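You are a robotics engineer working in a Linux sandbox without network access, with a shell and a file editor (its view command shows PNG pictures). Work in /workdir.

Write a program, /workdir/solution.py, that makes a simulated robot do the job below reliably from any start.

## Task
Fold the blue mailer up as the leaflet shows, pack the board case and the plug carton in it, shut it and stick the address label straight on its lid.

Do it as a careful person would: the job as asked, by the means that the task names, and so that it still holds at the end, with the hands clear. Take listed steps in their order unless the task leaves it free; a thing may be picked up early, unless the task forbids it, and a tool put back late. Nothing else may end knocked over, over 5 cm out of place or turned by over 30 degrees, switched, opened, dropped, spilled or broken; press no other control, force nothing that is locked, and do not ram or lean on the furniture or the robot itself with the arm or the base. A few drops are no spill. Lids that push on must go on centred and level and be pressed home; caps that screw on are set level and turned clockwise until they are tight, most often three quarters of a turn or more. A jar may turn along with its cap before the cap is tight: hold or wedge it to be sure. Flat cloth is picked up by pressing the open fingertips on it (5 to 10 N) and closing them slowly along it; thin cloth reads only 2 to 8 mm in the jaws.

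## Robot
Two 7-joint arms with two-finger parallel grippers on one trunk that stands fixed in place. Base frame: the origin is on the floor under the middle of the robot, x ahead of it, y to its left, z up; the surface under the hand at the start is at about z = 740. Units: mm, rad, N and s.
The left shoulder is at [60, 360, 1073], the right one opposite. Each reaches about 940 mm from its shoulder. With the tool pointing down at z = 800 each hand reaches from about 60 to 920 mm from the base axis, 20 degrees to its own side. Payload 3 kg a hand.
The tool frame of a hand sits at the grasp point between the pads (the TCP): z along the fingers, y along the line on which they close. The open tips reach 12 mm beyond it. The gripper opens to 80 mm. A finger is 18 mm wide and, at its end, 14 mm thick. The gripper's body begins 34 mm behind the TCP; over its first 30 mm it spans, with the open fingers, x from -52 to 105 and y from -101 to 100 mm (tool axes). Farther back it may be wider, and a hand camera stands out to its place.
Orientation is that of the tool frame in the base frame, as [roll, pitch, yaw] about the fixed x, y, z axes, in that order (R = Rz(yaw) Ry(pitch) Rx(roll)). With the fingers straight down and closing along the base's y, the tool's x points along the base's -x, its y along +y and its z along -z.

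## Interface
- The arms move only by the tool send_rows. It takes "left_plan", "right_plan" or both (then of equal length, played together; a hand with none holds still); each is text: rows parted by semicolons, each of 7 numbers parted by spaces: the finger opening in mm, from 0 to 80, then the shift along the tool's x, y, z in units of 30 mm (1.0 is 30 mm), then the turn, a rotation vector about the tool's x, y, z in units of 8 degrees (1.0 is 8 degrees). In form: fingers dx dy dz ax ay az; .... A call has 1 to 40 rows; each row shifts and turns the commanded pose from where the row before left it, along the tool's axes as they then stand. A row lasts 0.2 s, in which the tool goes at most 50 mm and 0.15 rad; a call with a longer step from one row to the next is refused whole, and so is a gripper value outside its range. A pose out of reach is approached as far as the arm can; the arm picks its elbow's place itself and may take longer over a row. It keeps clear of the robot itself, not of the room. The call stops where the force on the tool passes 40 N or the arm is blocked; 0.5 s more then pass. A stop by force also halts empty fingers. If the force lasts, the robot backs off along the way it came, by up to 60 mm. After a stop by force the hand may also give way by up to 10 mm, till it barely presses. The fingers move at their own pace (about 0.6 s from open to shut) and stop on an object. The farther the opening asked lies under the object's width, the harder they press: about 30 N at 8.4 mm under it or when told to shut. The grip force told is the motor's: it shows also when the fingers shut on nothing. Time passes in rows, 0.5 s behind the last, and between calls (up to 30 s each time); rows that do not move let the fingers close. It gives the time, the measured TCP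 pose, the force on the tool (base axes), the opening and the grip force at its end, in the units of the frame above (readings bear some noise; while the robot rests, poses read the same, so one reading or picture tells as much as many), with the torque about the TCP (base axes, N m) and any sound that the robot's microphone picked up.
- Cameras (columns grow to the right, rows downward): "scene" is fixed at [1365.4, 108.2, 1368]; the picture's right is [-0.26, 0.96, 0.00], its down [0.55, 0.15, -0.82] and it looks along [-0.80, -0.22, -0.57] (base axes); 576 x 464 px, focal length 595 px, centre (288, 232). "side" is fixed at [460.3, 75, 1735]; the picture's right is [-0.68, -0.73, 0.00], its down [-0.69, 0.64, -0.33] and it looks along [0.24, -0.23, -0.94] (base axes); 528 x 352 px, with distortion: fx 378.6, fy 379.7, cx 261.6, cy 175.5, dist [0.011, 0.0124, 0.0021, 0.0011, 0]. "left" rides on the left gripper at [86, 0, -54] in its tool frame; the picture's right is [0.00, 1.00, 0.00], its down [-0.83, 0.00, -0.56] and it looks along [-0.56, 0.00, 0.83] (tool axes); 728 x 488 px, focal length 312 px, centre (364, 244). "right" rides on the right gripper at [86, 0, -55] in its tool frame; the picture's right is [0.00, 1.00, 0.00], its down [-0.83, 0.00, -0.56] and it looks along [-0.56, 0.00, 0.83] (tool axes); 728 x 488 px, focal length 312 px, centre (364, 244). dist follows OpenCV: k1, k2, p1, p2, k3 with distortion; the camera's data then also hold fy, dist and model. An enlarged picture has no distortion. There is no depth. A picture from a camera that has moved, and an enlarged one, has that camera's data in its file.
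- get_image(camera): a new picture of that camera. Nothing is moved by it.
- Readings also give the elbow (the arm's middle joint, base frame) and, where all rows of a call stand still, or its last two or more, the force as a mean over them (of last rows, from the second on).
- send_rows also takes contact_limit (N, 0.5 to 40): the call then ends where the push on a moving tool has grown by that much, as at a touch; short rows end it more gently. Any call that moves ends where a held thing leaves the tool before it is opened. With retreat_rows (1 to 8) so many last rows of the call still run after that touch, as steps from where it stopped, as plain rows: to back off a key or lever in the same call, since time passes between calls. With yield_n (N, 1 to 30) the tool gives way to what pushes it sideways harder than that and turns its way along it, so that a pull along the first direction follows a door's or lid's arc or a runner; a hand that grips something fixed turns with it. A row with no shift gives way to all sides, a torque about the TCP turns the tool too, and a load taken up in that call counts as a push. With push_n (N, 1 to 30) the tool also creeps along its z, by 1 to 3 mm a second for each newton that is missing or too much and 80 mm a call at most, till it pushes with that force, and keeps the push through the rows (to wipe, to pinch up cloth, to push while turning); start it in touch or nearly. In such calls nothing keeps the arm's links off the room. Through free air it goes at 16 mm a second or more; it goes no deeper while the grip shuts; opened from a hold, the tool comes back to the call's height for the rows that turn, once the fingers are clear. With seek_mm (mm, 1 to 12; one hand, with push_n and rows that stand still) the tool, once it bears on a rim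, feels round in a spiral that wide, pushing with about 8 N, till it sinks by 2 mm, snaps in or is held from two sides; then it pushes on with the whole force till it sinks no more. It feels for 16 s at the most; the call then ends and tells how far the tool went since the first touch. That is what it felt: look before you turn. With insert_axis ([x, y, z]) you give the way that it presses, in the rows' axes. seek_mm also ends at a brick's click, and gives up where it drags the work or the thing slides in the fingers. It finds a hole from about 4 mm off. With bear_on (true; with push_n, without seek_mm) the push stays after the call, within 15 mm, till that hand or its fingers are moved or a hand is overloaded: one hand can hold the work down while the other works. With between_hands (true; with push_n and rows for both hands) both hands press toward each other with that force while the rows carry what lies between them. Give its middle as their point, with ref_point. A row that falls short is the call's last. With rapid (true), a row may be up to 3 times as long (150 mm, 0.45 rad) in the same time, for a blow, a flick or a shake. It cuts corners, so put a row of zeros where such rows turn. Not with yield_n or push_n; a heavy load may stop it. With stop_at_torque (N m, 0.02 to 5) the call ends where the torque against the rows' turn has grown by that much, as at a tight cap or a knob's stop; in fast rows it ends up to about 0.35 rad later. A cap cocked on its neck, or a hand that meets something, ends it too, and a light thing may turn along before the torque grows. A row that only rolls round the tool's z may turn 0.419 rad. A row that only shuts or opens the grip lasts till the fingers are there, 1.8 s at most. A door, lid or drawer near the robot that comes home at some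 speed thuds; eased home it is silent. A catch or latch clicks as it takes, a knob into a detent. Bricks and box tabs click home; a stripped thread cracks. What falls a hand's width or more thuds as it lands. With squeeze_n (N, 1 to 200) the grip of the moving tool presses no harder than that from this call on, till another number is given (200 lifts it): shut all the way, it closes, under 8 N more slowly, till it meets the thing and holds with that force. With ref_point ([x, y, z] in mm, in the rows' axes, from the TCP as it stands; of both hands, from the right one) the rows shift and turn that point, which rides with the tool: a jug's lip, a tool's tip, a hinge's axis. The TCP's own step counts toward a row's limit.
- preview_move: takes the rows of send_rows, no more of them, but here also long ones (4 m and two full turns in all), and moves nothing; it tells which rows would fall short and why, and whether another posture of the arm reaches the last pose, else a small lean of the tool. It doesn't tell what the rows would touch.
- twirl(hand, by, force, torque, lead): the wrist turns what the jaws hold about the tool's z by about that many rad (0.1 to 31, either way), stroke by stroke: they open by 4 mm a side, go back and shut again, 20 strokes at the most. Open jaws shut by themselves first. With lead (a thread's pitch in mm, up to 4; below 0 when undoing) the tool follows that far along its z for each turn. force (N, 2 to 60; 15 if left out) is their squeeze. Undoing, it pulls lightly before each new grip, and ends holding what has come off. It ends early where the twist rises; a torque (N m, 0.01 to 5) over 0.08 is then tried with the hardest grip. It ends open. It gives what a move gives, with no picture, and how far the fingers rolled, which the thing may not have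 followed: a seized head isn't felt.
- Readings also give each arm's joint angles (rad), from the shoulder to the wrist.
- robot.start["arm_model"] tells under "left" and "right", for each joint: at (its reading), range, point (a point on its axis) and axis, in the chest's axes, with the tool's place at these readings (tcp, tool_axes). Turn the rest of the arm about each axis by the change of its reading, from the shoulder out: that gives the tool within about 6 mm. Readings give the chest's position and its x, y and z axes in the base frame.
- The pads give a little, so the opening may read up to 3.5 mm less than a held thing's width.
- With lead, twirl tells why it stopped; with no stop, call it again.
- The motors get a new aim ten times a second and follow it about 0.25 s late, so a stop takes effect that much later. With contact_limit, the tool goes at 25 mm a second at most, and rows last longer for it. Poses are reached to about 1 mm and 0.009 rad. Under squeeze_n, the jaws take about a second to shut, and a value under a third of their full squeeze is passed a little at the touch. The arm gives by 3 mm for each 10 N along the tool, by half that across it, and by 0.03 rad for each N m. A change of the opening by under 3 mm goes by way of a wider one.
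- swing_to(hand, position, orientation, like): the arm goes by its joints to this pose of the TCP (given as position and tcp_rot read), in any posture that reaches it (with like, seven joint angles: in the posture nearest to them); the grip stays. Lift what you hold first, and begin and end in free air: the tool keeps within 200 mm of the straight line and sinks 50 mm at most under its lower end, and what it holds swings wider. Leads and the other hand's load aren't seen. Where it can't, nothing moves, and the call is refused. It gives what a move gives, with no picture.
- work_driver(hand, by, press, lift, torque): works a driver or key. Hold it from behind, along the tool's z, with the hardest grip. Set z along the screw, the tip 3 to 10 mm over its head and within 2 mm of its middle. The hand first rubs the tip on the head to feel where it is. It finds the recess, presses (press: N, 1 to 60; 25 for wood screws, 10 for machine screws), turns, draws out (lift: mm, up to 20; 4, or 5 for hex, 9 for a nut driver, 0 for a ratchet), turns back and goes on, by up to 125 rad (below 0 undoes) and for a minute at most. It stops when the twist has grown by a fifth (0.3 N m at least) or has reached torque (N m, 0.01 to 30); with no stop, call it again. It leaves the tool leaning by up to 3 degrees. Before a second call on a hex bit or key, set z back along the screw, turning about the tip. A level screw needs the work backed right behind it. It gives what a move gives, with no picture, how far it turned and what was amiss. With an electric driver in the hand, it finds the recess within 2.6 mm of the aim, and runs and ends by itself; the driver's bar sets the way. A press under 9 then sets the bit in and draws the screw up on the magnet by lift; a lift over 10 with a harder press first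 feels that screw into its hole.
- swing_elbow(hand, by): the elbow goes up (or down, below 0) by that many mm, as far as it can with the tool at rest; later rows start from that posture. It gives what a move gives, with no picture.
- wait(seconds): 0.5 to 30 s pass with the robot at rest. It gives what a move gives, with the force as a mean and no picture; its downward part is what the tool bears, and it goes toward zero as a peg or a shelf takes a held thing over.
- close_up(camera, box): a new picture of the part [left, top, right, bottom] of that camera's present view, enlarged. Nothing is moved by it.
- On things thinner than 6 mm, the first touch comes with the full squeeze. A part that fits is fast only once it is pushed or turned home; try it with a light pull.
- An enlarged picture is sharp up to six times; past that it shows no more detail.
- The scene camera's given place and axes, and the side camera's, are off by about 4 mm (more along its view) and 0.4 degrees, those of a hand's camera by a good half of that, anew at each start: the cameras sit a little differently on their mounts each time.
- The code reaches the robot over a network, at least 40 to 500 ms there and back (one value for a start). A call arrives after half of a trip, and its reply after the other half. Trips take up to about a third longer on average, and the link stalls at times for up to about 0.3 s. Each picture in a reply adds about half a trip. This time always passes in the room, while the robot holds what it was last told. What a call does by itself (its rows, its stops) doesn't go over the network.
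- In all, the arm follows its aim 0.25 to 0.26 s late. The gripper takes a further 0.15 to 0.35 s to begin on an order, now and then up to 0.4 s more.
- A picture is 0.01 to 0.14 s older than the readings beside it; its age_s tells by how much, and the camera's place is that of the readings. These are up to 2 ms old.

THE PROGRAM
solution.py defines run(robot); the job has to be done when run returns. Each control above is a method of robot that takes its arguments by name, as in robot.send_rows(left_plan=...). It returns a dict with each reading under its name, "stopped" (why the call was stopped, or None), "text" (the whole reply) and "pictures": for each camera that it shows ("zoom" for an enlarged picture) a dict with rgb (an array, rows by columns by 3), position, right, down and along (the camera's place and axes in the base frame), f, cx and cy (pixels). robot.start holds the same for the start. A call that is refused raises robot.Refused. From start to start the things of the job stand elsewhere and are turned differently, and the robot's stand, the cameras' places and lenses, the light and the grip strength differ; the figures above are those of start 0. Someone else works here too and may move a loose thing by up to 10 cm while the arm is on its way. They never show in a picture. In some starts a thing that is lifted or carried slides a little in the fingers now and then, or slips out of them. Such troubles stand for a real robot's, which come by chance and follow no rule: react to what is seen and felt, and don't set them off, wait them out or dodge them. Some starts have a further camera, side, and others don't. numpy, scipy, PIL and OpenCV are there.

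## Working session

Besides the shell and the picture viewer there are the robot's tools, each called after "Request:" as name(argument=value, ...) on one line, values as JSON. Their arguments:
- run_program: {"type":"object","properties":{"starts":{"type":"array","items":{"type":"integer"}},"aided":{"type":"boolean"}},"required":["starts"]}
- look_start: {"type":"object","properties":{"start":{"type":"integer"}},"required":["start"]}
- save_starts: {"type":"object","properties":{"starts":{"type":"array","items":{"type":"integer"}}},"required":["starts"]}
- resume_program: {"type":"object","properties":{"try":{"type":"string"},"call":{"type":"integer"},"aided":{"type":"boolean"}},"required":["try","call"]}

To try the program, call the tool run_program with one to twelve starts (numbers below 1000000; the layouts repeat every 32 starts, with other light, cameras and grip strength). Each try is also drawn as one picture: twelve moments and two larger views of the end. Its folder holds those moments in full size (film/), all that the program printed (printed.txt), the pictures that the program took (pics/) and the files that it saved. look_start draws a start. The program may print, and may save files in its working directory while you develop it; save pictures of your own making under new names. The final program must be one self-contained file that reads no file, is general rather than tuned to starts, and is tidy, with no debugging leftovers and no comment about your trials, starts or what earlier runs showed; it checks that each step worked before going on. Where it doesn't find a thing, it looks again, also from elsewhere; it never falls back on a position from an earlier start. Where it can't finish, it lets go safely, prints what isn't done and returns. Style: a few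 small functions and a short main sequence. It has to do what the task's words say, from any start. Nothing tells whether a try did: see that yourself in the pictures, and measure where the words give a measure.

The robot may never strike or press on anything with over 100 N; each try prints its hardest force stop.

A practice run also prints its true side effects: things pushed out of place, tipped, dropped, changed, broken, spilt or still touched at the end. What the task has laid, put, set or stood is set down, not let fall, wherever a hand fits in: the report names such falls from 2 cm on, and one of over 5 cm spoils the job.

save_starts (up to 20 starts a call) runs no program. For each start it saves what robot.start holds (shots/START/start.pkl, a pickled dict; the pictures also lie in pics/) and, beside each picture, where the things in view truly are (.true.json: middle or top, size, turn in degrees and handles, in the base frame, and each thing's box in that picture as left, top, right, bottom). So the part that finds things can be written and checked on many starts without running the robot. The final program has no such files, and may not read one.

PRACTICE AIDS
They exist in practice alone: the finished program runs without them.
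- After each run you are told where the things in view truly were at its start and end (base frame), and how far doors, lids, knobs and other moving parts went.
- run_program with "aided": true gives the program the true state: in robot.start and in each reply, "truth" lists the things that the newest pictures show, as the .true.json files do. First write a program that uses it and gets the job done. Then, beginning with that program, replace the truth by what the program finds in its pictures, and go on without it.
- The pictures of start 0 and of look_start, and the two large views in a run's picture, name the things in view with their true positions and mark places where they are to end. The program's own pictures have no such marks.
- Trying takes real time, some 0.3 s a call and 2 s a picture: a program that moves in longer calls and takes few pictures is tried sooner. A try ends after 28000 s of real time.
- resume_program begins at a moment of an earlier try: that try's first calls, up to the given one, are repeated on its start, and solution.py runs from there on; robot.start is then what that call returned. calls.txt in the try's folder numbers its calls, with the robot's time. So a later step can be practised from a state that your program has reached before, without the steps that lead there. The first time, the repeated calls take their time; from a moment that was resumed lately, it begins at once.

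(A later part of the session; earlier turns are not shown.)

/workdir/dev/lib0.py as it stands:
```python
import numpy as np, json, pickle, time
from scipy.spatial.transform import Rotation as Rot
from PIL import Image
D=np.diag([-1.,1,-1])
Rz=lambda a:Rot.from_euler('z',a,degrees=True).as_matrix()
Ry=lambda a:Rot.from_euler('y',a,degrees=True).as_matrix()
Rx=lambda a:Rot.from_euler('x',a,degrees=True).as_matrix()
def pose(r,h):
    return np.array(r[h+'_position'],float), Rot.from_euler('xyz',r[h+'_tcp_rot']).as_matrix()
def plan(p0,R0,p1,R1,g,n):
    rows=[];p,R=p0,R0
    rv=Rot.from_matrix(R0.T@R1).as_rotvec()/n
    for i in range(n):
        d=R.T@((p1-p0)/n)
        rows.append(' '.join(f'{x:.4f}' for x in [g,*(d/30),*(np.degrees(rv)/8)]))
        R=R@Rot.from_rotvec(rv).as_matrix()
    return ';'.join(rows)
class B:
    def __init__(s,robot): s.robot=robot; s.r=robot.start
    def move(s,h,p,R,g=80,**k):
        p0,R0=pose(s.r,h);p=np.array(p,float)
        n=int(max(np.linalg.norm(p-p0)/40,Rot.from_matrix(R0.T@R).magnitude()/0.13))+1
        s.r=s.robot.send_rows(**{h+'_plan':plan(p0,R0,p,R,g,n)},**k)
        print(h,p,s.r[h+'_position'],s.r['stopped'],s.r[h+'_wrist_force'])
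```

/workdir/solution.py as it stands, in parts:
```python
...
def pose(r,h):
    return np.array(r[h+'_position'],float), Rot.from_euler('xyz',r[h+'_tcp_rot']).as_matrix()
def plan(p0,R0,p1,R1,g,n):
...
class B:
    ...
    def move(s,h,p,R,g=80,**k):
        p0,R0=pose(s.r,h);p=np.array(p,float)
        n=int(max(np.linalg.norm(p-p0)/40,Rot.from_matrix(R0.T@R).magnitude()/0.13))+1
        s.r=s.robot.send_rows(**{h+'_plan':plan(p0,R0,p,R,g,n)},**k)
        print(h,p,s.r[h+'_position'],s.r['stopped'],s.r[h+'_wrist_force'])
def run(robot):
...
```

View /workdir/dev/a.png

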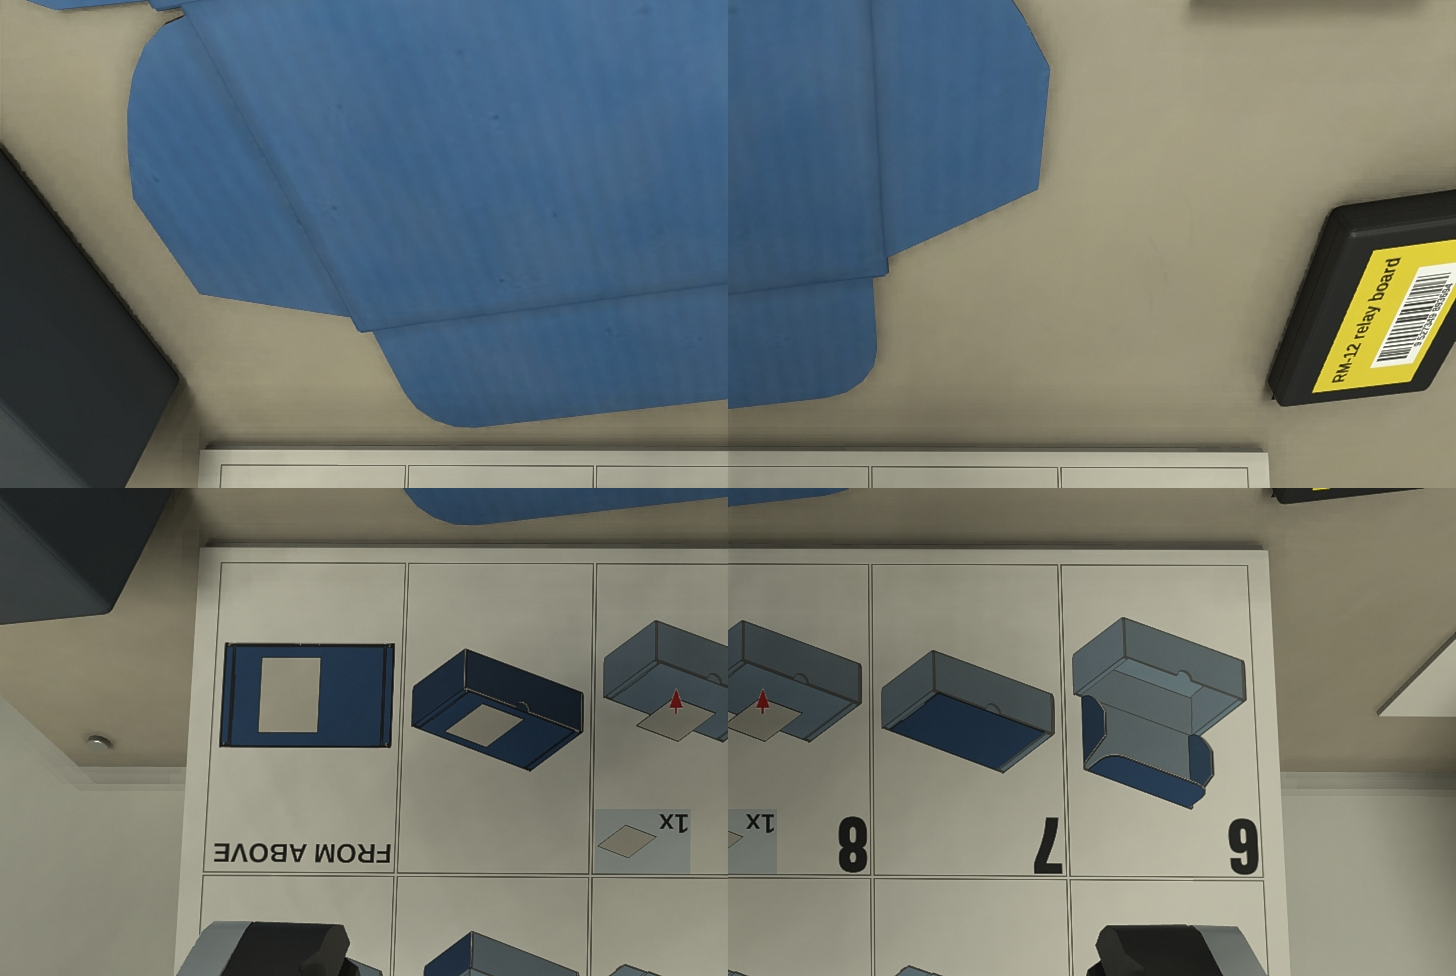

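View /workdir/dev/b.png

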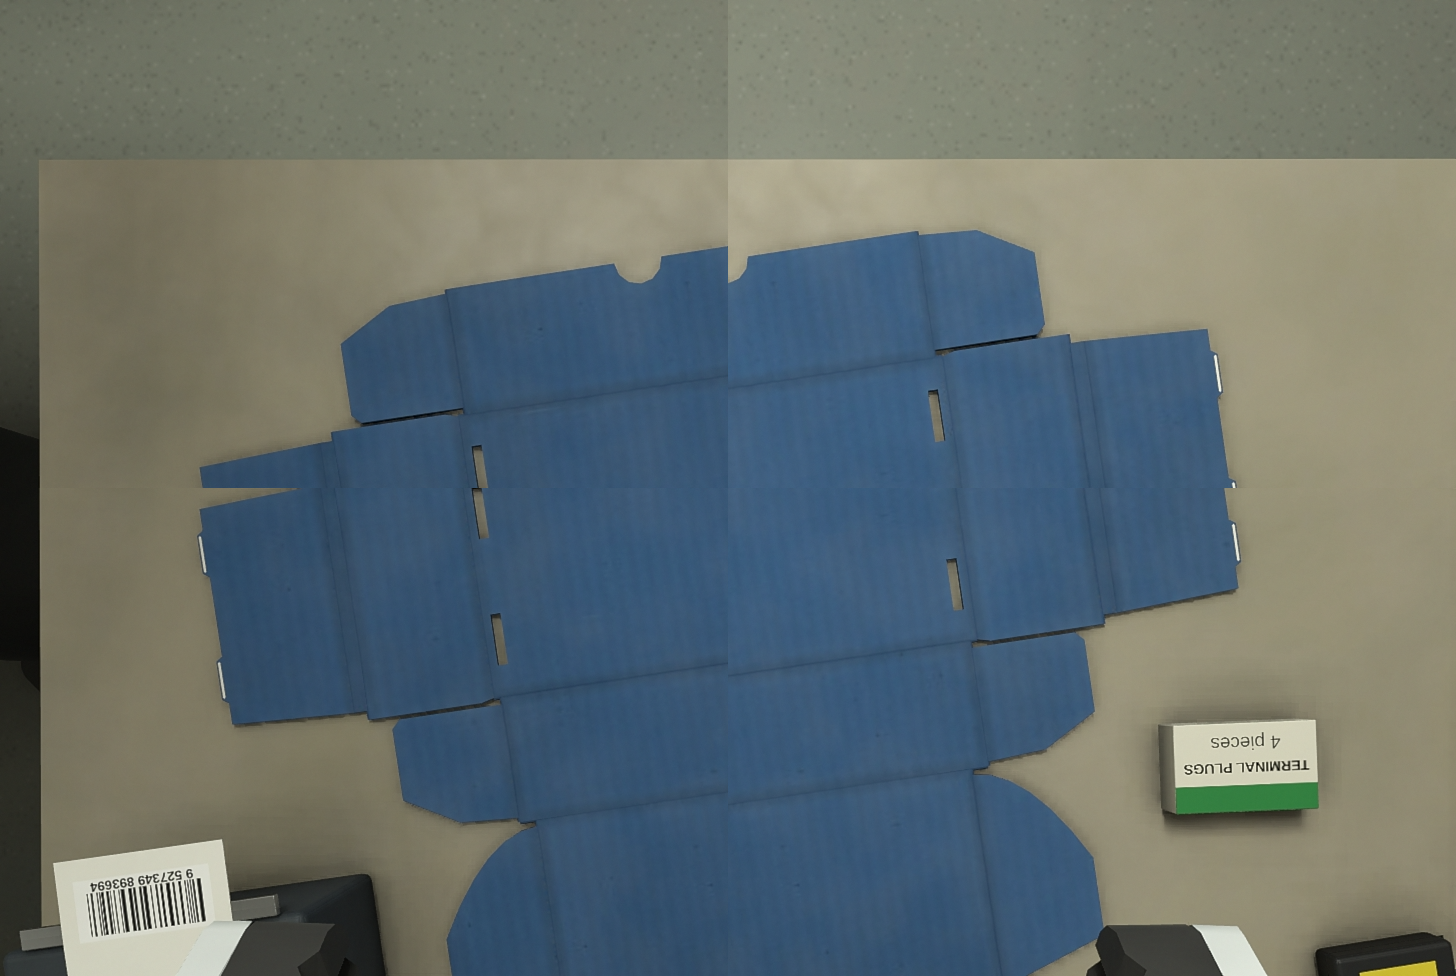

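View /workdir/dev/c.png

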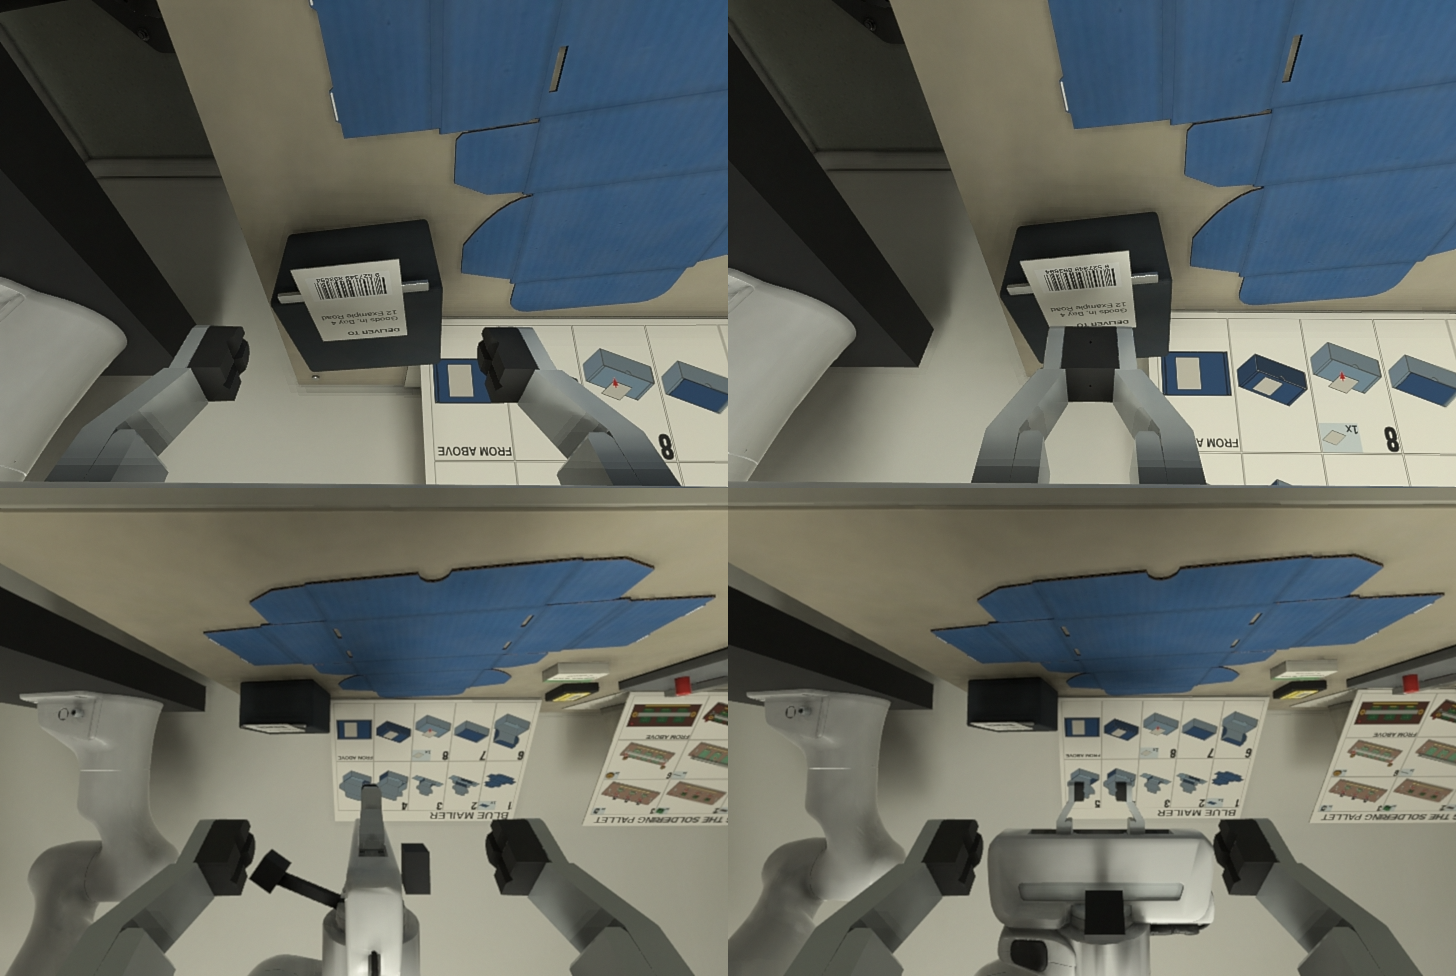

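```bash
cd /workdir; cat dev/lib0.py > solution.py; cat >> solution.py <<'E'
def run(robot):
    b=B(robot)
    b.move('left',[450,350,1100.],D)
    b.move('right',[695,-200,1030.],Rz(-90)@D@Ry(-42))
    r=robot.get_image(camera='right')
    c=r['pictures']['right']
    def proj(c,P):
        d=np.array(P)-c['position']; z=d@c['along']
        return np.array([c['cx']+c['f']*(d@c['right'])/z, c['cy']+c['f']*(d@c['down'])/z])
    for x in (800,600):
        u=proj(c,[x,-460,915]); print(u)
        robot.close_up(camera='right',box=[int(u[0]-105),int(u[1]-70),int(u[0]+105),int(u[1]+70)])
    b.move('right',[560,-30,900.],D,g=30)
    b.move('left',[560,170,880.],Rz(-90)@D@Ry(-56))
    b.move('left',[560,170,880.],Rz(-90)@D@Ry(-56))
    out=[]
    for R,g in ((D,30),(Rz(-90)@D,30),(Rz(-90)@D,0),(Rz(-90)@D,80)):
        b.move('right',[560,-30,850.],R,g=g)
        b.move('right',[560,-30,850.],R,g=g)
        r=robot.get_image(camera='left');c=r['pictures']['left']
        u=proj(c,[560,-30,870]); print(u)
        z=robot.close_up(camera='left',box=[int(u[0]-61),int(u[1]-41),int(u[0]+61),int(u[1]+41)])
        out.append((b.r,c,z['pictures']['zoom']))
    pickle.dump(out,open('fing.pkl','wb'))
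E
```

```text
(no output)
```

Request:
run_program(starts=[0])

```text
start 0: the program ran to its end; ended at 31 s after 24 calls; force stops 0; side effects: none; picture: runs/005_start0/film.png
truly, at the start (base frame, mm): blue mailer middle [619.0, -42.0, 741.0], turned -171.0 degrees; board case middle [910.0, -261.0, 748.0], turned 99.0 degrees; blue mailer inside top [619.0, -46.0, 743.0], turned -171.0 degrees; plug carton middle [837.0, -142.0, 748.0], turned -177.0 degrees; address label middle [420.0, -212.0, 815.0], turned -172.0 degrees; label feeder middle [425.0, -253.0, 777.0], turned -172.0 degrees; blue mailer right lid wing middle [542.0, -227.0, 741.0], turned to 0.0 degrees (shut 90.0, open 0.0); blue mailer right back ear middle [518.0, -143.0, 741.0], turned to 0.0 degrees (shut 90.0, open 0.0); blue mailer lid middle [644.0, -211.0, 741.0], turned to -0.0 degrees (shut 90.0, open 0.0); blue mailer tuck flap middle [656.0, -291.0, 741.0], turned to -0.0 degrees (shut 90.0, open 0.0); leaflet middle [695.0, -433.0, 873.0], turned 180.0 degrees; blue mailer right wall top middle [465.0, -66.0, 741.0], turned to 0.0 degrees (shut 90.0, open 0.0); blue mailer right inner wall middle [433.0, -71.0, 741.0], turned to 0.0 degrees (shut 90.0, open 0.0); blue mailer back wall middle [632.0, -128.0, 741.0], turned to -0.0 degrees (shut 90.0, open 0.0); blue mailer right outer wall middle [497.0, -61.0, 741.0], turned to -0.0 degrees (shut 90.0, open 0.0); blue mailer front wall middle [606.0, 42.0, 741.0], turned to 0.0 degrees (shut 90.0, open 0.0)
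truly, at the end (base frame, mm): blue mailer middle [619.0, -42.0, 741.0], turned -171.0 degrees; board case middle [910.0, -261.0, 748.0], turned 99.0 degrees; blue mailer inside top [619.0, -46.0, 743.0], turned -171.0 degrees; plug carton middle [837.0, -142.0, 748.0], turned -177.0 degrees; address label middle [420.0, -212.0, 815.0], turned -172.0 degrees; blue mailer right outer wall middle [497.0, -61.0, 741.0], turned to -0.0 degrees (shut 90.0, open 0.0); blue mailer front wall middle [606.0, 42.0, 741.0], turned to 0.0 degrees (shut 90.0, open 0.0); blue mailer right front ear middle [493.0, 24.0, 741.0], turned to -0.0 degrees (shut 90.0, open 0.0); blue mailer right wall top middle [465.0, -66.0, 741.0], turned to 0.0 degrees (shut 90.0, open 0.0); blue mailer back wall middle [632.0, -128.0, 741.0], turned to -0.0 degrees (shut 90.0, open 0.0); blue mailer right back ear middle [518.0, -143.0, 741.0], turned to 0.0 degrees (shut 90.0, open 0.0); blue mailer right inner wall middle [433.0, -71.0, 741.0], turned to 0.0 degrees (shut 90.0, open 0.0); blue mailer left outer wall middle [740.0, -24.0, 741.0], turned to -0.0 degrees (shut 90.0, open 0.0); blue mailer left front ear middle [720.0, 58.0, 741.0], turned to -0.0 degrees (shut 90.0, open 0.0); blue mailer right lid wing middle [542.0, -227.0, 741.0], turned to 0.0 degrees (shut 90.0, open 0.0); blue mailer lid middle [644.0, -211.0, 741.0], turned to -0.0 degrees (shut 90.0, open 0.0)
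truly, parts that move: blue mailer right lid wing turns from 90 (shut) to 0 (open) degrees: 0 at the start, 0 to 0 on the way, 0 at the end; blue mailer right back ear turns from 90 (shut) to 0 (open) degrees: 0 at the start, 0 to 0 on the way, 0 at the end; blue mailer lid turns from 90 (shut) to 0 (open) degrees: -0 at the start, -0 to -0 on the way, -0 at the end; blue mailer tuck flap turns from 90 (shut) to 0 (open) degrees: -0 at the start, -0 to -0 on the way, -0 at the end; blue mailer right wall top turns from 90 (shut) to 0 (open) degrees: 0 at the start, 0 to 0 on the way, 0 at the end; blue mailer right inner wall turns from 90 (shut) to 0 (open) degrees: 0 at the start, 0 to 0 on the way, 0 at the end; blue mailer back wall turns from 90 (shut) to 0 (open) degrees: -0 at the start, -0 to -0 on the way, -0 at the end; blue mailer right outer wall turns from 90 (shut) to 0 (open) degrees: -0 at the start, -0 to -0 on the way, -0 at the end
left [ 450.  350. 1100.] [453.8, 351.6, 1101.8] None [0.5, 0.4, 0.4]
right [ 695. -200. 1030.] [695.0, -201.0, 1027.9] None [-0.1, 0.2, 0.0]
[453.1325101  236.72585186]
[285.14941707 236.47905363]
right [560. -30. 900.] [559.4, -29.3, 902.4] None [0.1, -0.3, -0.9]
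left [560. 170. 880.] [557.0, 167.8, 877.4] None [0.5, -1.0, 0.1]
left [560. 170. 880.] [559.5, 170.8, 880.4] None [-0.6, 0.3, 0.8]
right [560. -30. 850.] [558.7, -29.3, 850.3] None [0.3, 0.4, -0.1]
right [560. -30. 850.] [559.8, -30.1, 850.2] None [0.1, 0.2, -0.3]
[364.27466184 273.90497998]
right [560. -30. 850.] [562.0, -29.2, 850.2] None [-0.5, 0.2, -0.1]
right [560. -30. 850.] [560.3, -30.2, 850.2] None [0.7, -0.1, -0.3]
[364.16508958 273.95766389]
right [560. -30. 850.] [559.4, -29.9, 849.4] None [0.0, 0.5, -0.3]
right [560. -30. 850.] [560.3, -30.1, 849.8] None [0.0, -0.2, 0.1]
[364.24347598 273.80933833]
right [560. -30. 850.] [559.4, -30.1, 850.1] None [-0.1, 0.3, -0.1]
right [560. -30. 850.] [560.7, -29.9, 850.0] None [-0.3, 0.0, 0.0]
[364.27465782 273.81994334]
```

```bash
cd /workdir/runs/005_start0/pics; python3 - <<'E'
import glob,cv2,numpy as np,pickle
z=sorted(glob.glob('*zoom.png'))
a=[cv2.imread(f)[::-1,::-1] for f in z[:2]]
cv2.imwrite('/workdir/dev/a.png',np.hstack(a))
out=pickle.load(open('../fing.pkl','rb'))
ims=[]
for r,c,zz in out[:3]:
    P=np.array(r['right_position'])
    s=8
    xs=np.arange(-35,35,1/s); zs=np.arange(45,-18,-1/s)
    X,Z=np.meshgrid(xs,zs)
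    W=np.stack([P[0]+X,P[1]+0*X,P[2]+Z],-1)-zz['position']
    d=W@zz['along']
    u=zz['cx']+zz['f']*(W@zz['right'])/d; v=zz['cy']+zz['f']*(W@zz['down'])/d
    im=cv2.remap(zz['rgb'][...,::-1].copy(),(u-.5).astype('f4'),(v-.5).astype('f4'),cv2.INTER_CUBIC)
    im=(255*(im/255.)**0.7).astype('u1')
    for x in range(-30,35,10):
        cv2.line(im,(int((x+35)*s),0),(int((x+35)*s),600),(0,255,255),1); cv2.putText(im,str(x),(int((x+35)*s),12),0,.4,(0,0,255))
    for x in range(-10,45,10):
        cv2.line(im,(0,int((45-x)*s)),(600,int((45-x)*s)),(0,255,255),1); cv2.putText(im,str(x),(0,int((45-x)*s)),0,.4,(0,0,255))
    ims.append(im); print(r['right_grip_width'],zz['position'])
cv2.imwrite('/workdir/dev/b.png',np.hstack(ims))
# blank map
import json
r=pickle.load(open('/workdir/runs/004_start0/top.pkl','rb'))
s=3
xs=np.arange(-240,240,1/s); ys=np.arange(130,-290,-1/s)
X,Y=np.meshgrid(xs,ys)
a=np.radians(8.6);ex=np.array([np.cos(a),np.sin(a),0]);ey=np.array([-np.sin(a),np.cos(a),0])
W0=np.array([618.7,-42.3,743])+X[...,None]*ex+Y[...,None]*ey
acc=None
for f in ['010_right','012_zoom','013_zoom','014_zoom','015_zoom']:
    zz={k:np.array(v) for k,v in json.load(open(f'/workdir/runs/004_start0/pics/{f}.json')).items()}
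    im=cv2.imread(f'/workdir/runs/004_start0/pics/{f}.png')
    W=W0-zz['position'];d=W@zz['along']
    u=zz['cx']+zz['f']*(W@zz['right'])/d; v=zz['cy']+zz['f']*(W@zz['down'])/d
    o=cv2.remap(im,(u-.5).astype('f4'),(v-.5).astype('f4'),cv2.INTER_CUBIC)
    m=(u>2)&(u<726)&(v>2)&(v<486)
    if acc is None: acc=o
    else: acc[m]=o[m]
cv2.imwrite('/workdir/dev/blank_raw.png',acc)
acc=(255*(acc/255.)**0.7).astype('u1')
for x in range(-240,240,20):
    for y in range(-280,130,20):
        cv2.circle(acc,(int((x+240)*s),int((130-y)*s)),1,(0,255,255),-1)
    cv2.putText(acc,str(x),(int((x+240)*s)-10,12),0,.4,(0,0,255))
for y in range(-280,130,20): cv2.putText(acc,str(y),(0,int((130-y)*s)+4),0,.4,(0,0,255))
cv2.imwrite('/workdir/dev/c.png',acc)
for t in r['truth']:
    if 'pivot' in t:
        f=lambda p:np.round([(np.array(p)-[618.7,-42.3,743])@e for e in (ex,ey)],1)
        print(t['name'],f(t['centre']),f(t['pivot']),t['pivot'][2],[f(h) for h in t.get('handles',[])],t['axis'])
E
```

```text
29.6 [560.2 263.8 840.6]
29.6 [560.1 263.6 840.7]
0.0 [560.1 263.7 840.7]
blue mailer back wall [  0.3 -86.7] [ -0.1 -56.3] 741.0 [] [-0.99, -0.15, 0.0]
blue mailer lid [  -0.2 -170.6] [  -0. -116.] 741.0 [] [-0.99, -0.15, 0.0]
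blue mailer right back ear [-114.6  -84.5] [-89.8 -87.3] 741.0 [array([-134.3,  -80.5])] [-0.15, 0.99, 0.0]
blue mailer right lid wing [-103.5 -171.2] [ -81.9 -169.4] 741.0 [array([-124.5, -183.1])] [-0.15, 0.99, 0.0]
blue mailer left back ear [114.9 -84.8] [ 90.3 -87.2] 741.0 [array([134.7, -80.8])] [0.15, -0.99, 0.0]
blue mailer left lid wing [ 103.9 -171.2] [  82.  -168.9] 741.0 [array([ 124.3, -183.3])] [0.15, -0.99, 0.0]
blue mailer tuck flap [  -0.3 -251.5] [  -0.4 -225.2] 741.0 [array([  -0. , -269.7])] [-0.99, -0.15, 0.0]
blue mailer right outer wall [-123.1   -0.3] [-93.7   0.3] 741.0 [] [-0.15, 0.99, 0.0]
blue mailer left outer wall [122.7  -0. ] [93.3 -0.7] 741.0 [] [0.15, -0.99, 0.0]
blue mailer right wall top [-155.5   -0.4] [-1.524e+02  1.000e-01] 741.0 [] [-0.15, 0.99, 0.0]
```

View /workdir/dev/a.png

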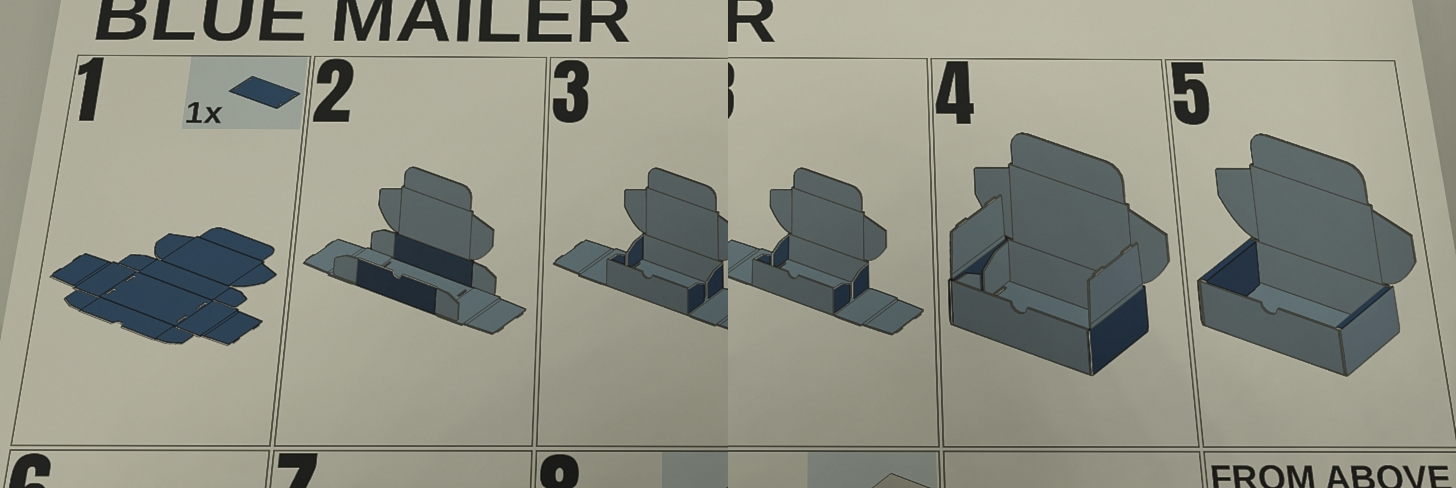

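View /workdir/dev/b.png

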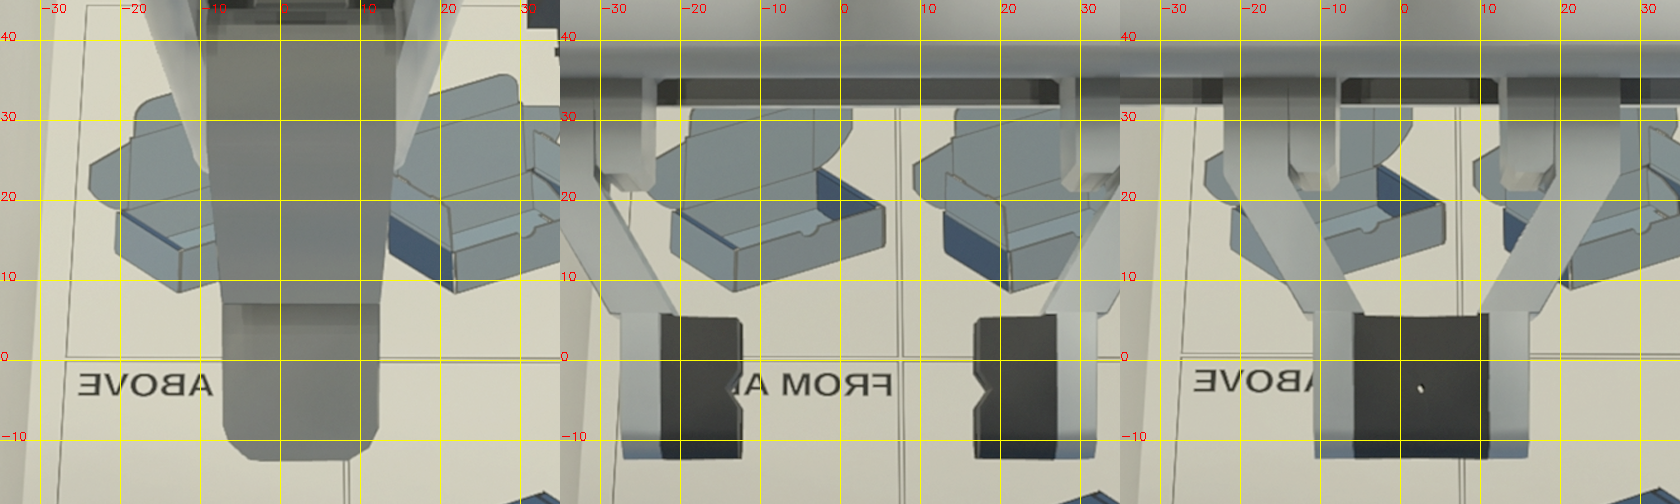

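View /workdir/dev/c.png

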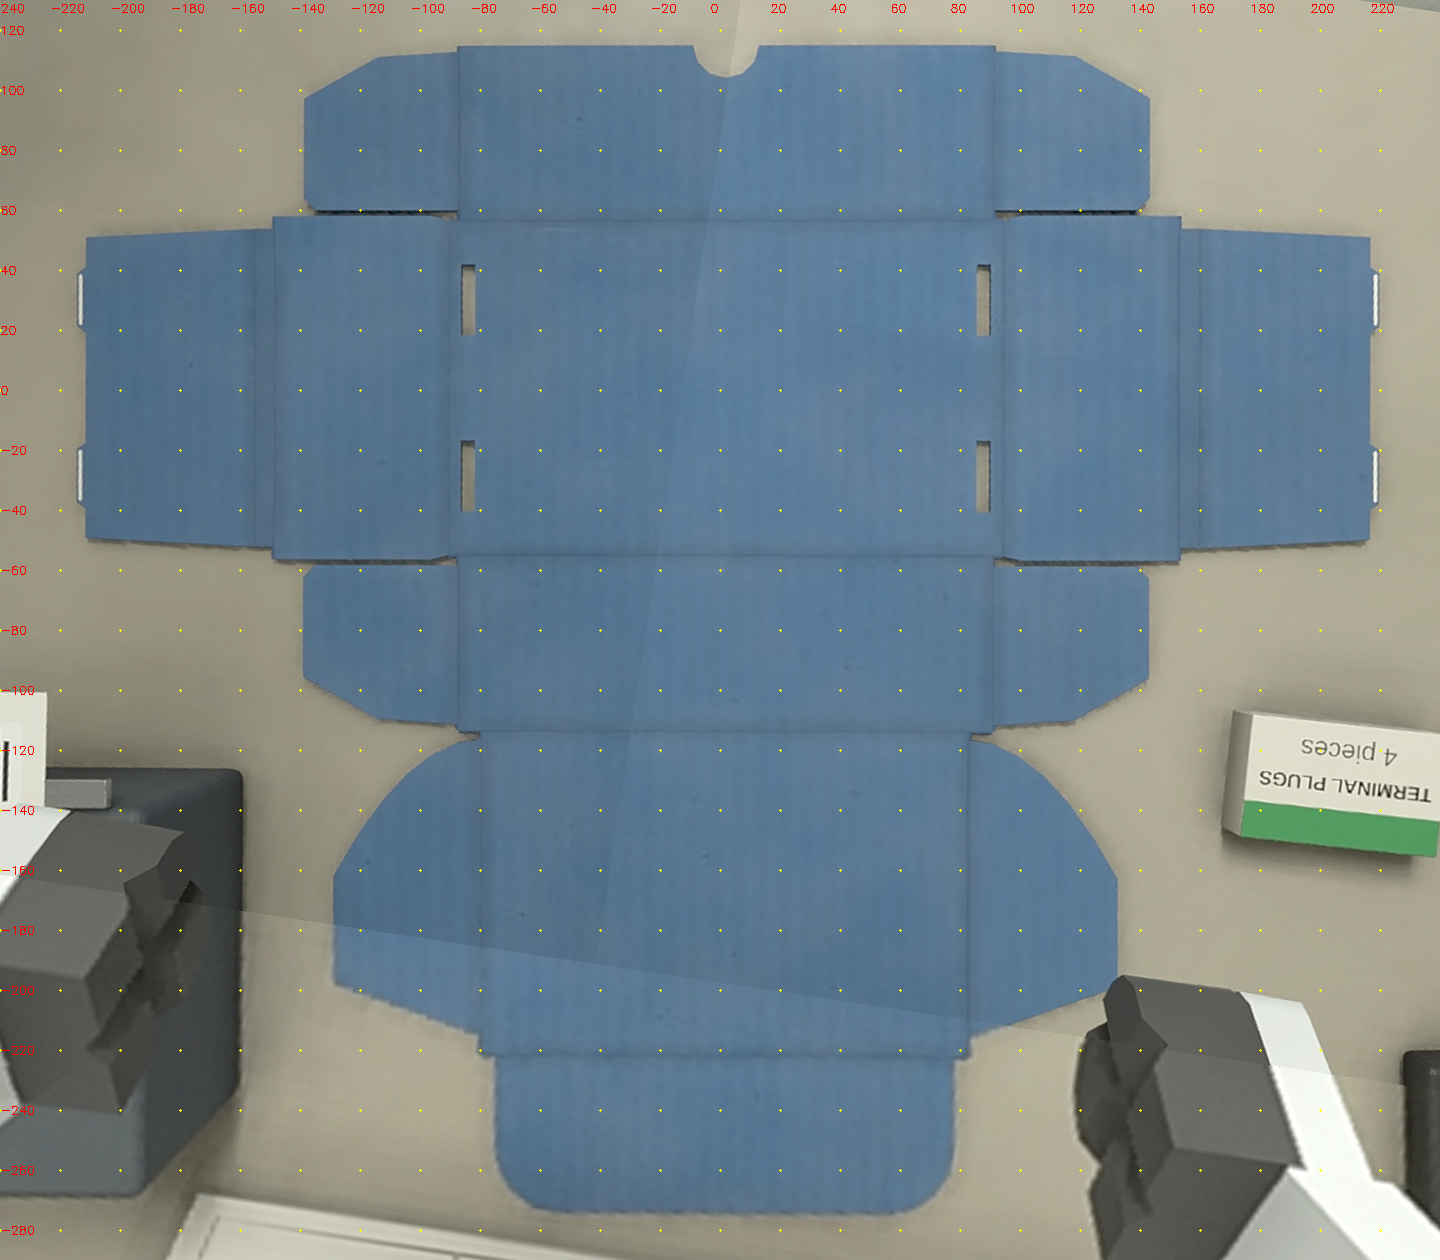

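```bash
cd /workdir
cat > dev/lib0.py <<'E'
import numpy as np, json, pickle, time, sys
from scipy.spatial.transform import Rotation as Rot
from PIL import Image
np.set_printoptions(precision=1,suppress=True,linewidth=200)
D=np.diag([-1.,1,-1])
Rz=lambda a:Rot.from_euler('z',a,degrees=True).as_matrix()
Ry=lambda a:Rot.from_euler('y',a,degrees=True).as_matrix()
Rx=lambda a:Rot.from_euler('x',a,degrees=True).as_matrix()
V=lambda *a:np.array(a,float)
sin=lambda a:np.sin(np.radians(a)); cos=lambda a:np.cos(np.radians(a))
LOG=open('log.txt','w')
def log(*a): print(*a,file=LOG,flush=True)
SHORT={'front wall':'F','back wall':'B','lid':'L','tuck flap':'T','left lid wing':'wl','right lid wing':'wr','left back ear':'ebl','right back ear':'ebr','left front ear':'efl','right front ear':'efr','left outer wall':'Ol','right outer wall':'Or','left wall top':'Tl','right wall top':'Tr','left inner wall':'Il','right inner wall':'Ir'}
def truth_str(r):
    o=[]
    for t in r.get('truth') or []:
        n=t['name'].replace('blue mailer ','')
        if n in SHORT and abs(t['now'])>0.5: o.append(f"{SHORT[n]}={t['now']:.0f}")
        if t['name']=='blue mailer': o.append(f"M{[int(x) for x in t['centre']]}/{(t['yaw']+360)%360-180:.0f}/{t['tilt']}")
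    return ' '.join(sorted(o))
class B:
    """poses are of the finger tip point (12 beyond TCP), in the box frame"""
    def __init__(s,robot,o=(618.7,-42.3,740),yaw=8.6):
        s.robot=robot; s.r=robot.start; s.frame(o,yaw); s.n=0
        if 'left_position' not in s.r: s.r=robot.wait(seconds=0.5)
        s.g={h:s.r[h+'_grip_width'] for h in('left','right')}
    def frame(s,o,yaw): s.o=V(*o); s.F=Rz(yaw)
    def tcp(s,h): return np.array(s.r[h+'_position'],float), Rot.from_euler('xyz',s.r[h+'_tcp_rot']).as_matrix()
    def pose(s,h):
        p,R=s.tcp(h); return s.F.T@(p+12*R[:,2]-s.o), s.F.T@R
    def force(s,h): return s.F.T@V(*s.r[h+'_wrist_force'])
    def dense(s,h,way,step,turn):
        p0,R0=s.pose(h); g0=s.g[h]; out=[]
        for w in way:
            p1=V(*w[0]) if w[0] is not None else p0; R1=w[1] if len(w)>1 and w[1] is not None else R0; g1=w[2] if len(w)>2 else g0
            rv=Rot.from_matrix(R0.T@R1).as_rotvec()
            n=max(1,int(np.ceil(max(np.linalg.norm(p1-p0)/step,np.linalg.norm(rv)/turn))))
            for i in range(1,n+1): out.append((p0+(p1-p0)*i/n,R0@Rot.from_rotvec(rv*i/n).as_matrix(),g1 if g1==0 or g1>g0 else g0+(g1-g0)*i/n))
            p0,R0,g0=p1,R1,g1
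        return out
    def rows(s,h,pts):
        p,R=s.tcp(h); rows=[]
        for q,Q,g in pts:
            Q=s.F@Q; q=s.o+s.F@q-12*Q[:,2]
            rows.append(' '.join(f'{x:.5f}' for x in [min(80,max(0,g)),*(R.T@(q-p)/30),*(np.degrees(Rot.from_matrix(R.T@Q).as_rotvec())/8)]))
            p,R=q,Q
        return ';'.join(rows)
    def go(s,left=None,right=None,step=40,turn=0.13,tag='',**k):
        P={h:s.dense(h,w,step,turn) for h,w in(('left',left),('right',right)) if w}
        n=max(len(p) for p in P.values())
        for h in P: P[h]+= [P[h][-1]]*(n-len(P[h]))
        for i in range(0,n,38):
            s.r=s.robot.send_rows(**{h+'_plan':s.rows(h,P[h][i:i+38]) for h in P},**k); s.n+=1
            for h in P: s.g[h]=P[h][i:i+38][-1][2]
            s.show(tag,P)
            if s.r['stopped']: break
        return s.r['stopped']
    def show(s,tag='',P={}):
        t=f"#{s.n} t{s.r['time']:.0f} {tag} "
        for h in('left','right'):
            if h in P:
                e=np.linalg.norm(s.pose(h)[0]-P[h][-1][0]); ea=np.degrees(Rot.from_matrix(s.pose(h)[1].T@P[h][-1][1]).magnitude())
                t+=f"{h[0].upper()}{s.pose(h)[0]} e{e:.1f}/{ea:.0f} g{s.r[h+'_grip_width']:.0f} "
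            t+=f"f{h[0]}{s.force(h)} "
        extra=[l for l in s.r['text'].split('\n') if not l.startswith(('time','left_','right_','chest','left joints','right joints'))]
        log(t,truth_str(s.r),s.r['stopped'] or '',' | '.join(x for x in extra if x!=s.r['stopped'])[:300])
    def pic(s,c='scene',box=None):
        r=s.robot.close_up(camera=c,box=box) if box else s.robot.get_image(camera=c); s.n+=1
        log(f'#{s.n} pic',c,truth_str(r)); return r
    def wait(s,t):
        s.r=s.robot.wait(seconds=t); s.n+=1; s.show('wait')
CAM={'+Y':Rz(-90)@D,'-Y':Rz(90)@D,'-X':D,'+X':Rz(180)@D}
E
cat > dev/e1.py <<'E'
def run(robot):
    b=B(robot)
    RL=CAM['+Y']; RR=Rx(15)@CAM['-Y']
    b.go(left=[((0,160,150),RL,0)],right=[((0,-30,150),RR,0)])
    b.go(left=[(None,)]*2,tag='zero')
    b.go(left=[((40,135,15),RL,0)],right=[((0,-30,15),RR,0)])
    b.go(left=[((40,135,10),RL,0)],right=[((0,-30,10),RR,0)])
    b.go(right=[((0,-30,-2),)],step=2,contact_limit=3,tag='touch')
    b.go(right=[(None,)]*5,push_n=10,bear_on=True,tag='bear')
    b.go(left=[((40,135,-4),)],step=2,contact_limit=3,tag='touch')
    z=b.pose('left')[0][2]
    b.go(left=[((40,135,0.7),)],step=2)
    b.go(left=[((40,115,0.7),)],step=2,contact_limit=4,tag='edge')
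    p=b.pose('left')[0]
    b.pic('left')
    for a in (10,20,30,45,60):
        b.go(left=[(p+V(0,-58*(1-cos(a))-a/20,58*sin(a)),)],step=3,tag=f'a{a}')
    b.pic('left')
    b.go(left=[(b.pose('left')[0]+V(0,30,10),)],step=10)
    b.wait(2)
    b.pic('scene')
E
cat dev/lib0.py dev/e1.py > solution.py
```

```text
(no output)
```

Request:
run_program(starts=[0], aided=true)

```text
start 0: the program ran to its end; ended at 29 s after 19 calls; force stops 0; side effects: ship box is still touched; picture: runs/006_start0/film.png
truly, at the start (base frame, mm): blue mailer middle [619.0, -42.0, 741.0], turned -171.0 degrees; board case middle [910.0, -261.0, 748.0], turned 99.0 degrees; blue mailer inside top [619.0, -46.0, 743.0], turned -171.0 degrees; plug carton middle [837.0, -142.0, 748.0], turned -177.0 degrees; address label middle [420.0, -212.0, 815.0], turned -172.0 degrees; label feeder middle [425.0, -253.0, 777.0], turned -172.0 degrees; blue mailer right lid wing middle [542.0, -227.0, 741.0], turned to 0.0 degrees (shut 90.0, open 0.0); blue mailer right back ear middle [518.0, -143.0, 741.0], turned to 0.0 degrees (shut 90.0, open 0.0); blue mailer lid middle [644.0, -211.0, 741.0], turned to -0.0 degrees (shut 90.0, open 0.0); blue mailer tuck flap middle [656.0, -291.0, 741.0], turned to -0.0 degrees (shut 90.0, open 0.0); leaflet middle [695.0, -433.0, 873.0], turned 180.0 degrees; blue mailer right wall top middle [465.0, -66.0, 741.0], turned to 0.0 degrees (shut 90.0, open 0.0); blue mailer right inner wall middle [433.0, -71.0, 741.0], turned to 0.0 degrees (shut 90.0, open 0.0); blue mailer back wall middle [632.0, -128.0, 741.0], turned to -0.0 degrees (shut 90.0, open 0.0); blue mailer right outer wall middle [497.0, -61.0, 741.0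], turned to -0.0 degrees (shut 90.0, open 0.0); blue mailer front wall middle [606.0, 42.0, 741.0], turned to 0.0 degrees (shut 90.0, open 0.0)
truly, at the end (base frame, mm): blue mailer middle [619.0, -42.0, 741.0], turned -171.0 degrees; board case middle [910.0, -261.0, 748.0], turned 99.0 degrees; blue mailer inside top [620.0, -46.0, 743.0], turned -171.0 degrees; plug carton middle [837.0, -142.0, 748.0], turned -177.0 degrees; address label middle [420.0, -212.0, 815.0], turned -172.0 degrees; blue mailer back wall middle [632.0, -127.0, 741.0], turned to 0.0 degrees (shut 90.0, open 0.0); blue mailer front wall middle [606.0, 43.0, 741.0], turned to -0.0 degrees (shut 90.0, open 0.0); blue mailer left front ear middle [720.0, 59.0, 741.0], turned to 0.0 degrees (shut 90.0, open 0.0); blue mailer left back ear middle [745.0, -109.0, 741.0], turned to 0.0 degrees (shut 90.0, open 0.0); blue mailer right back ear middle [518.0, -143.0, 742.0], turned to 0.0 degrees (shut 90.0, open 0.0); blue mailer left outer wall middle [741.0, -24.0, 741.0], turned to 0.0 degrees (shut 90.0, open 0.0); blue mailer right outer wall middle [497.0, -60.0, 741.0], turned to 0.0 degrees (shut 90.0, open 0.0); blue mailer lid middle [645.0, -211.0, 741.0], turned to -0.0 degrees (shut 90.0, open 0.0); blue mailer left wall top middle [773.0, -19.0, 742.0], turned to -0.0 degrees (shut 90.0, open 0.0); blue mailer right wall top middle [465.0, -65.0, 742.0], turned to -0.0 degrees (shut 90.0, open 0.0); blue mailer right front ear middle [493.0, 25.0, 742.0], turned to 0.0 degrees (shut 90.0, open 0.0)
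truly, parts that move: blue mailer right lid wing turns from 90 (shut) to 0 (open) degrees: 0 at the start, 0 to 0 on the way, 0 at the end; blue mailer right back ear turns from 90 (shut) to 0 (open) degrees: 0 at the start, 0 to 0 on the way, 0 at the end; blue mailer lid turns from 90 (shut) to 0 (open) degrees: -0 at the start, -0 to -0 on the way, -0 at the end; blue mailer tuck flap turns from 90 (shut) to 0 (open) degrees: -0 at the start, -0 to -0 on the way, -0 at the end; blue mailer right wall top turns from 90 (shut) to 0 (open) degrees: 0 at the start, 0 to 0 on the way, -0 at the end; blue mailer right inner wall turns from 90 (shut) to 0 (open) degrees: 0 at the start, 0 to 0 on the way, 0 at the end; blue mailer back wall turns from 90 (shut) to 0 (open) degrees: -0 at the start, -0 to -0 on the way, 0 at the end; blue mailer right outer wall turns from 90 (shut) to 0 (open) degrees: -0 at the start, -0 to -0 on the way, 0 at the end
```

```bash
cd /workdir; cat $(ls -d runs/* | tail -1)/log.txt
```

```text
#1 t4  L[  0.7 160.7 149.8] e1.1/0 g0 fl[0.7 0.4 0.5] R[ -0.2 -30.6 147.9] e2.2/0 g0 fr[-0.4  0.4  1. ]  M[619, -42, 741]/9/0  
#2 t5 zero L[  0.5 160.6 148.8] e1.0/0 g0 fl[-0.1 -0.2  0.4] fr[ 0.   0.  -0.4]  M[619, -42, 741]/9/0  
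#3 t6  L[ 38.2 134.1  18.8] e4.3/0 g0 fl[ 0.  -0.4  0.8] R[  0.6 -29.4  17.6] e2.7/0 g0 fr[-0.9  0.6  1.3]  M[619, -42, 741]/9/0  
#4 t7  L[ 40.  135.6   9.5] e0.7/1 g0 fl[-1.   0.1  0.3] R[ -0.5 -29.6   9.3] e1.0/0 g0 fr[ 0.8 -0.2  0.1]  M[619, -42, 741]/9/0  
#5 t9 touch fl[ 0.4  0.7 -0.8] R[  0.3 -30.2   5.6] e7.6/0 g0 fr[-0.1  0.   0.6]  M[619, -42, 741]/9/0 stopped in row 5 (right hand): the force on the tool changed by as much as was asked; the commanded pose now lies on the row's line, as far along as the tool got 
#6 t11 bear fl[0.1 0.3 0.4] R[  0.6 -30.    5.4] e0.4/0 g0 fr[-3.5 -4.6  9.3]  M[619, -42, 741]/9/0  
#7 t13 touch L[ 40.5 134.5   0.2] e4.3/0 g0 fl[0.3 0.2 0.7] fr[-3.2 -5.   8.8]  M[619, -42, 741]/9/0 stopped in row 7 (left hand): the force on the tool changed by as much as was asked; the commanded pose now lies on the row's line, as far along as the tool got 
#8 t14  L[ 39.7 136.1   0.5] e1.2/0 g0 fl[0.6 0.2 0.5] fr[-4.2 -4.3  9.3]  M[619, -42, 741]/9/0  
#9 t15 edge L[ 39.8 134.8   0.4] e19.8/0 g0 fl[-0.2 -2.1  2.2] fr[-3.8 -3.7  9.3]  M[619, -42, 741]/9/0 stopped in row 2 (left hand): the force on the tool changed by as much as was asked; the commanded pose now lies on the row's line, as far along as the tool got 
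#10 pic left M[619, -42, 741]/9/0
#11 t17 a10 L[ 40.  133.9   9.5] e1.1/0 g0 fl[-0.4 -0.6  0. ] fr[-3.2 -3.9  8.9]  M[619, -42, 741]/9/0  
#12 t19 a20 L[ 39.6 130.2  20.9] e0.7/0 g0 fl[ 0.1  0.1 -0.4] fr[-3.4 -3.8  9.3]  M[619, -42, 741]/9/0  
#13 t20 a30 L[ 39.9 125.5  29.3] e0.2/0 g0 fl[-0.1 -0.5  0.5] fr[-3.3 -3.7  8.6]  M[619, -42, 741]/9/0  
#14 t22 a45 L[ 38.8 116.1  40. ] e1.8/0 g0 fl[-1.1 -0.4 -0.9] fr[-3.4 -3.1  8. ]  M[619, -42, 741]/9/0  
#15 t24 a60 L[ 39.9 100.8  52.5] e2.7/0 g0 fl[-0.4  0.1  0.1] fr[-4.  -3.5  8.8]  M[619, -42, 741]/9/0  
#16 pic left M[619, -42, 741]/9/0
#17 t26  L[ 40.9 131.2  61.1] e1.7/0 g0 fl[ 0.5  0.5 -0.4] fr[-2.8 -3.2  7.8]  M[619, -42, 741]/9/0  
#18 t29 wait fl[-0.1 -0.5 -0.5] fr[-3.7 -3.6  7.6]  M[619, -42, 741]/9/0  
#19 pic scene M[619, -42, 741]/9/0
```

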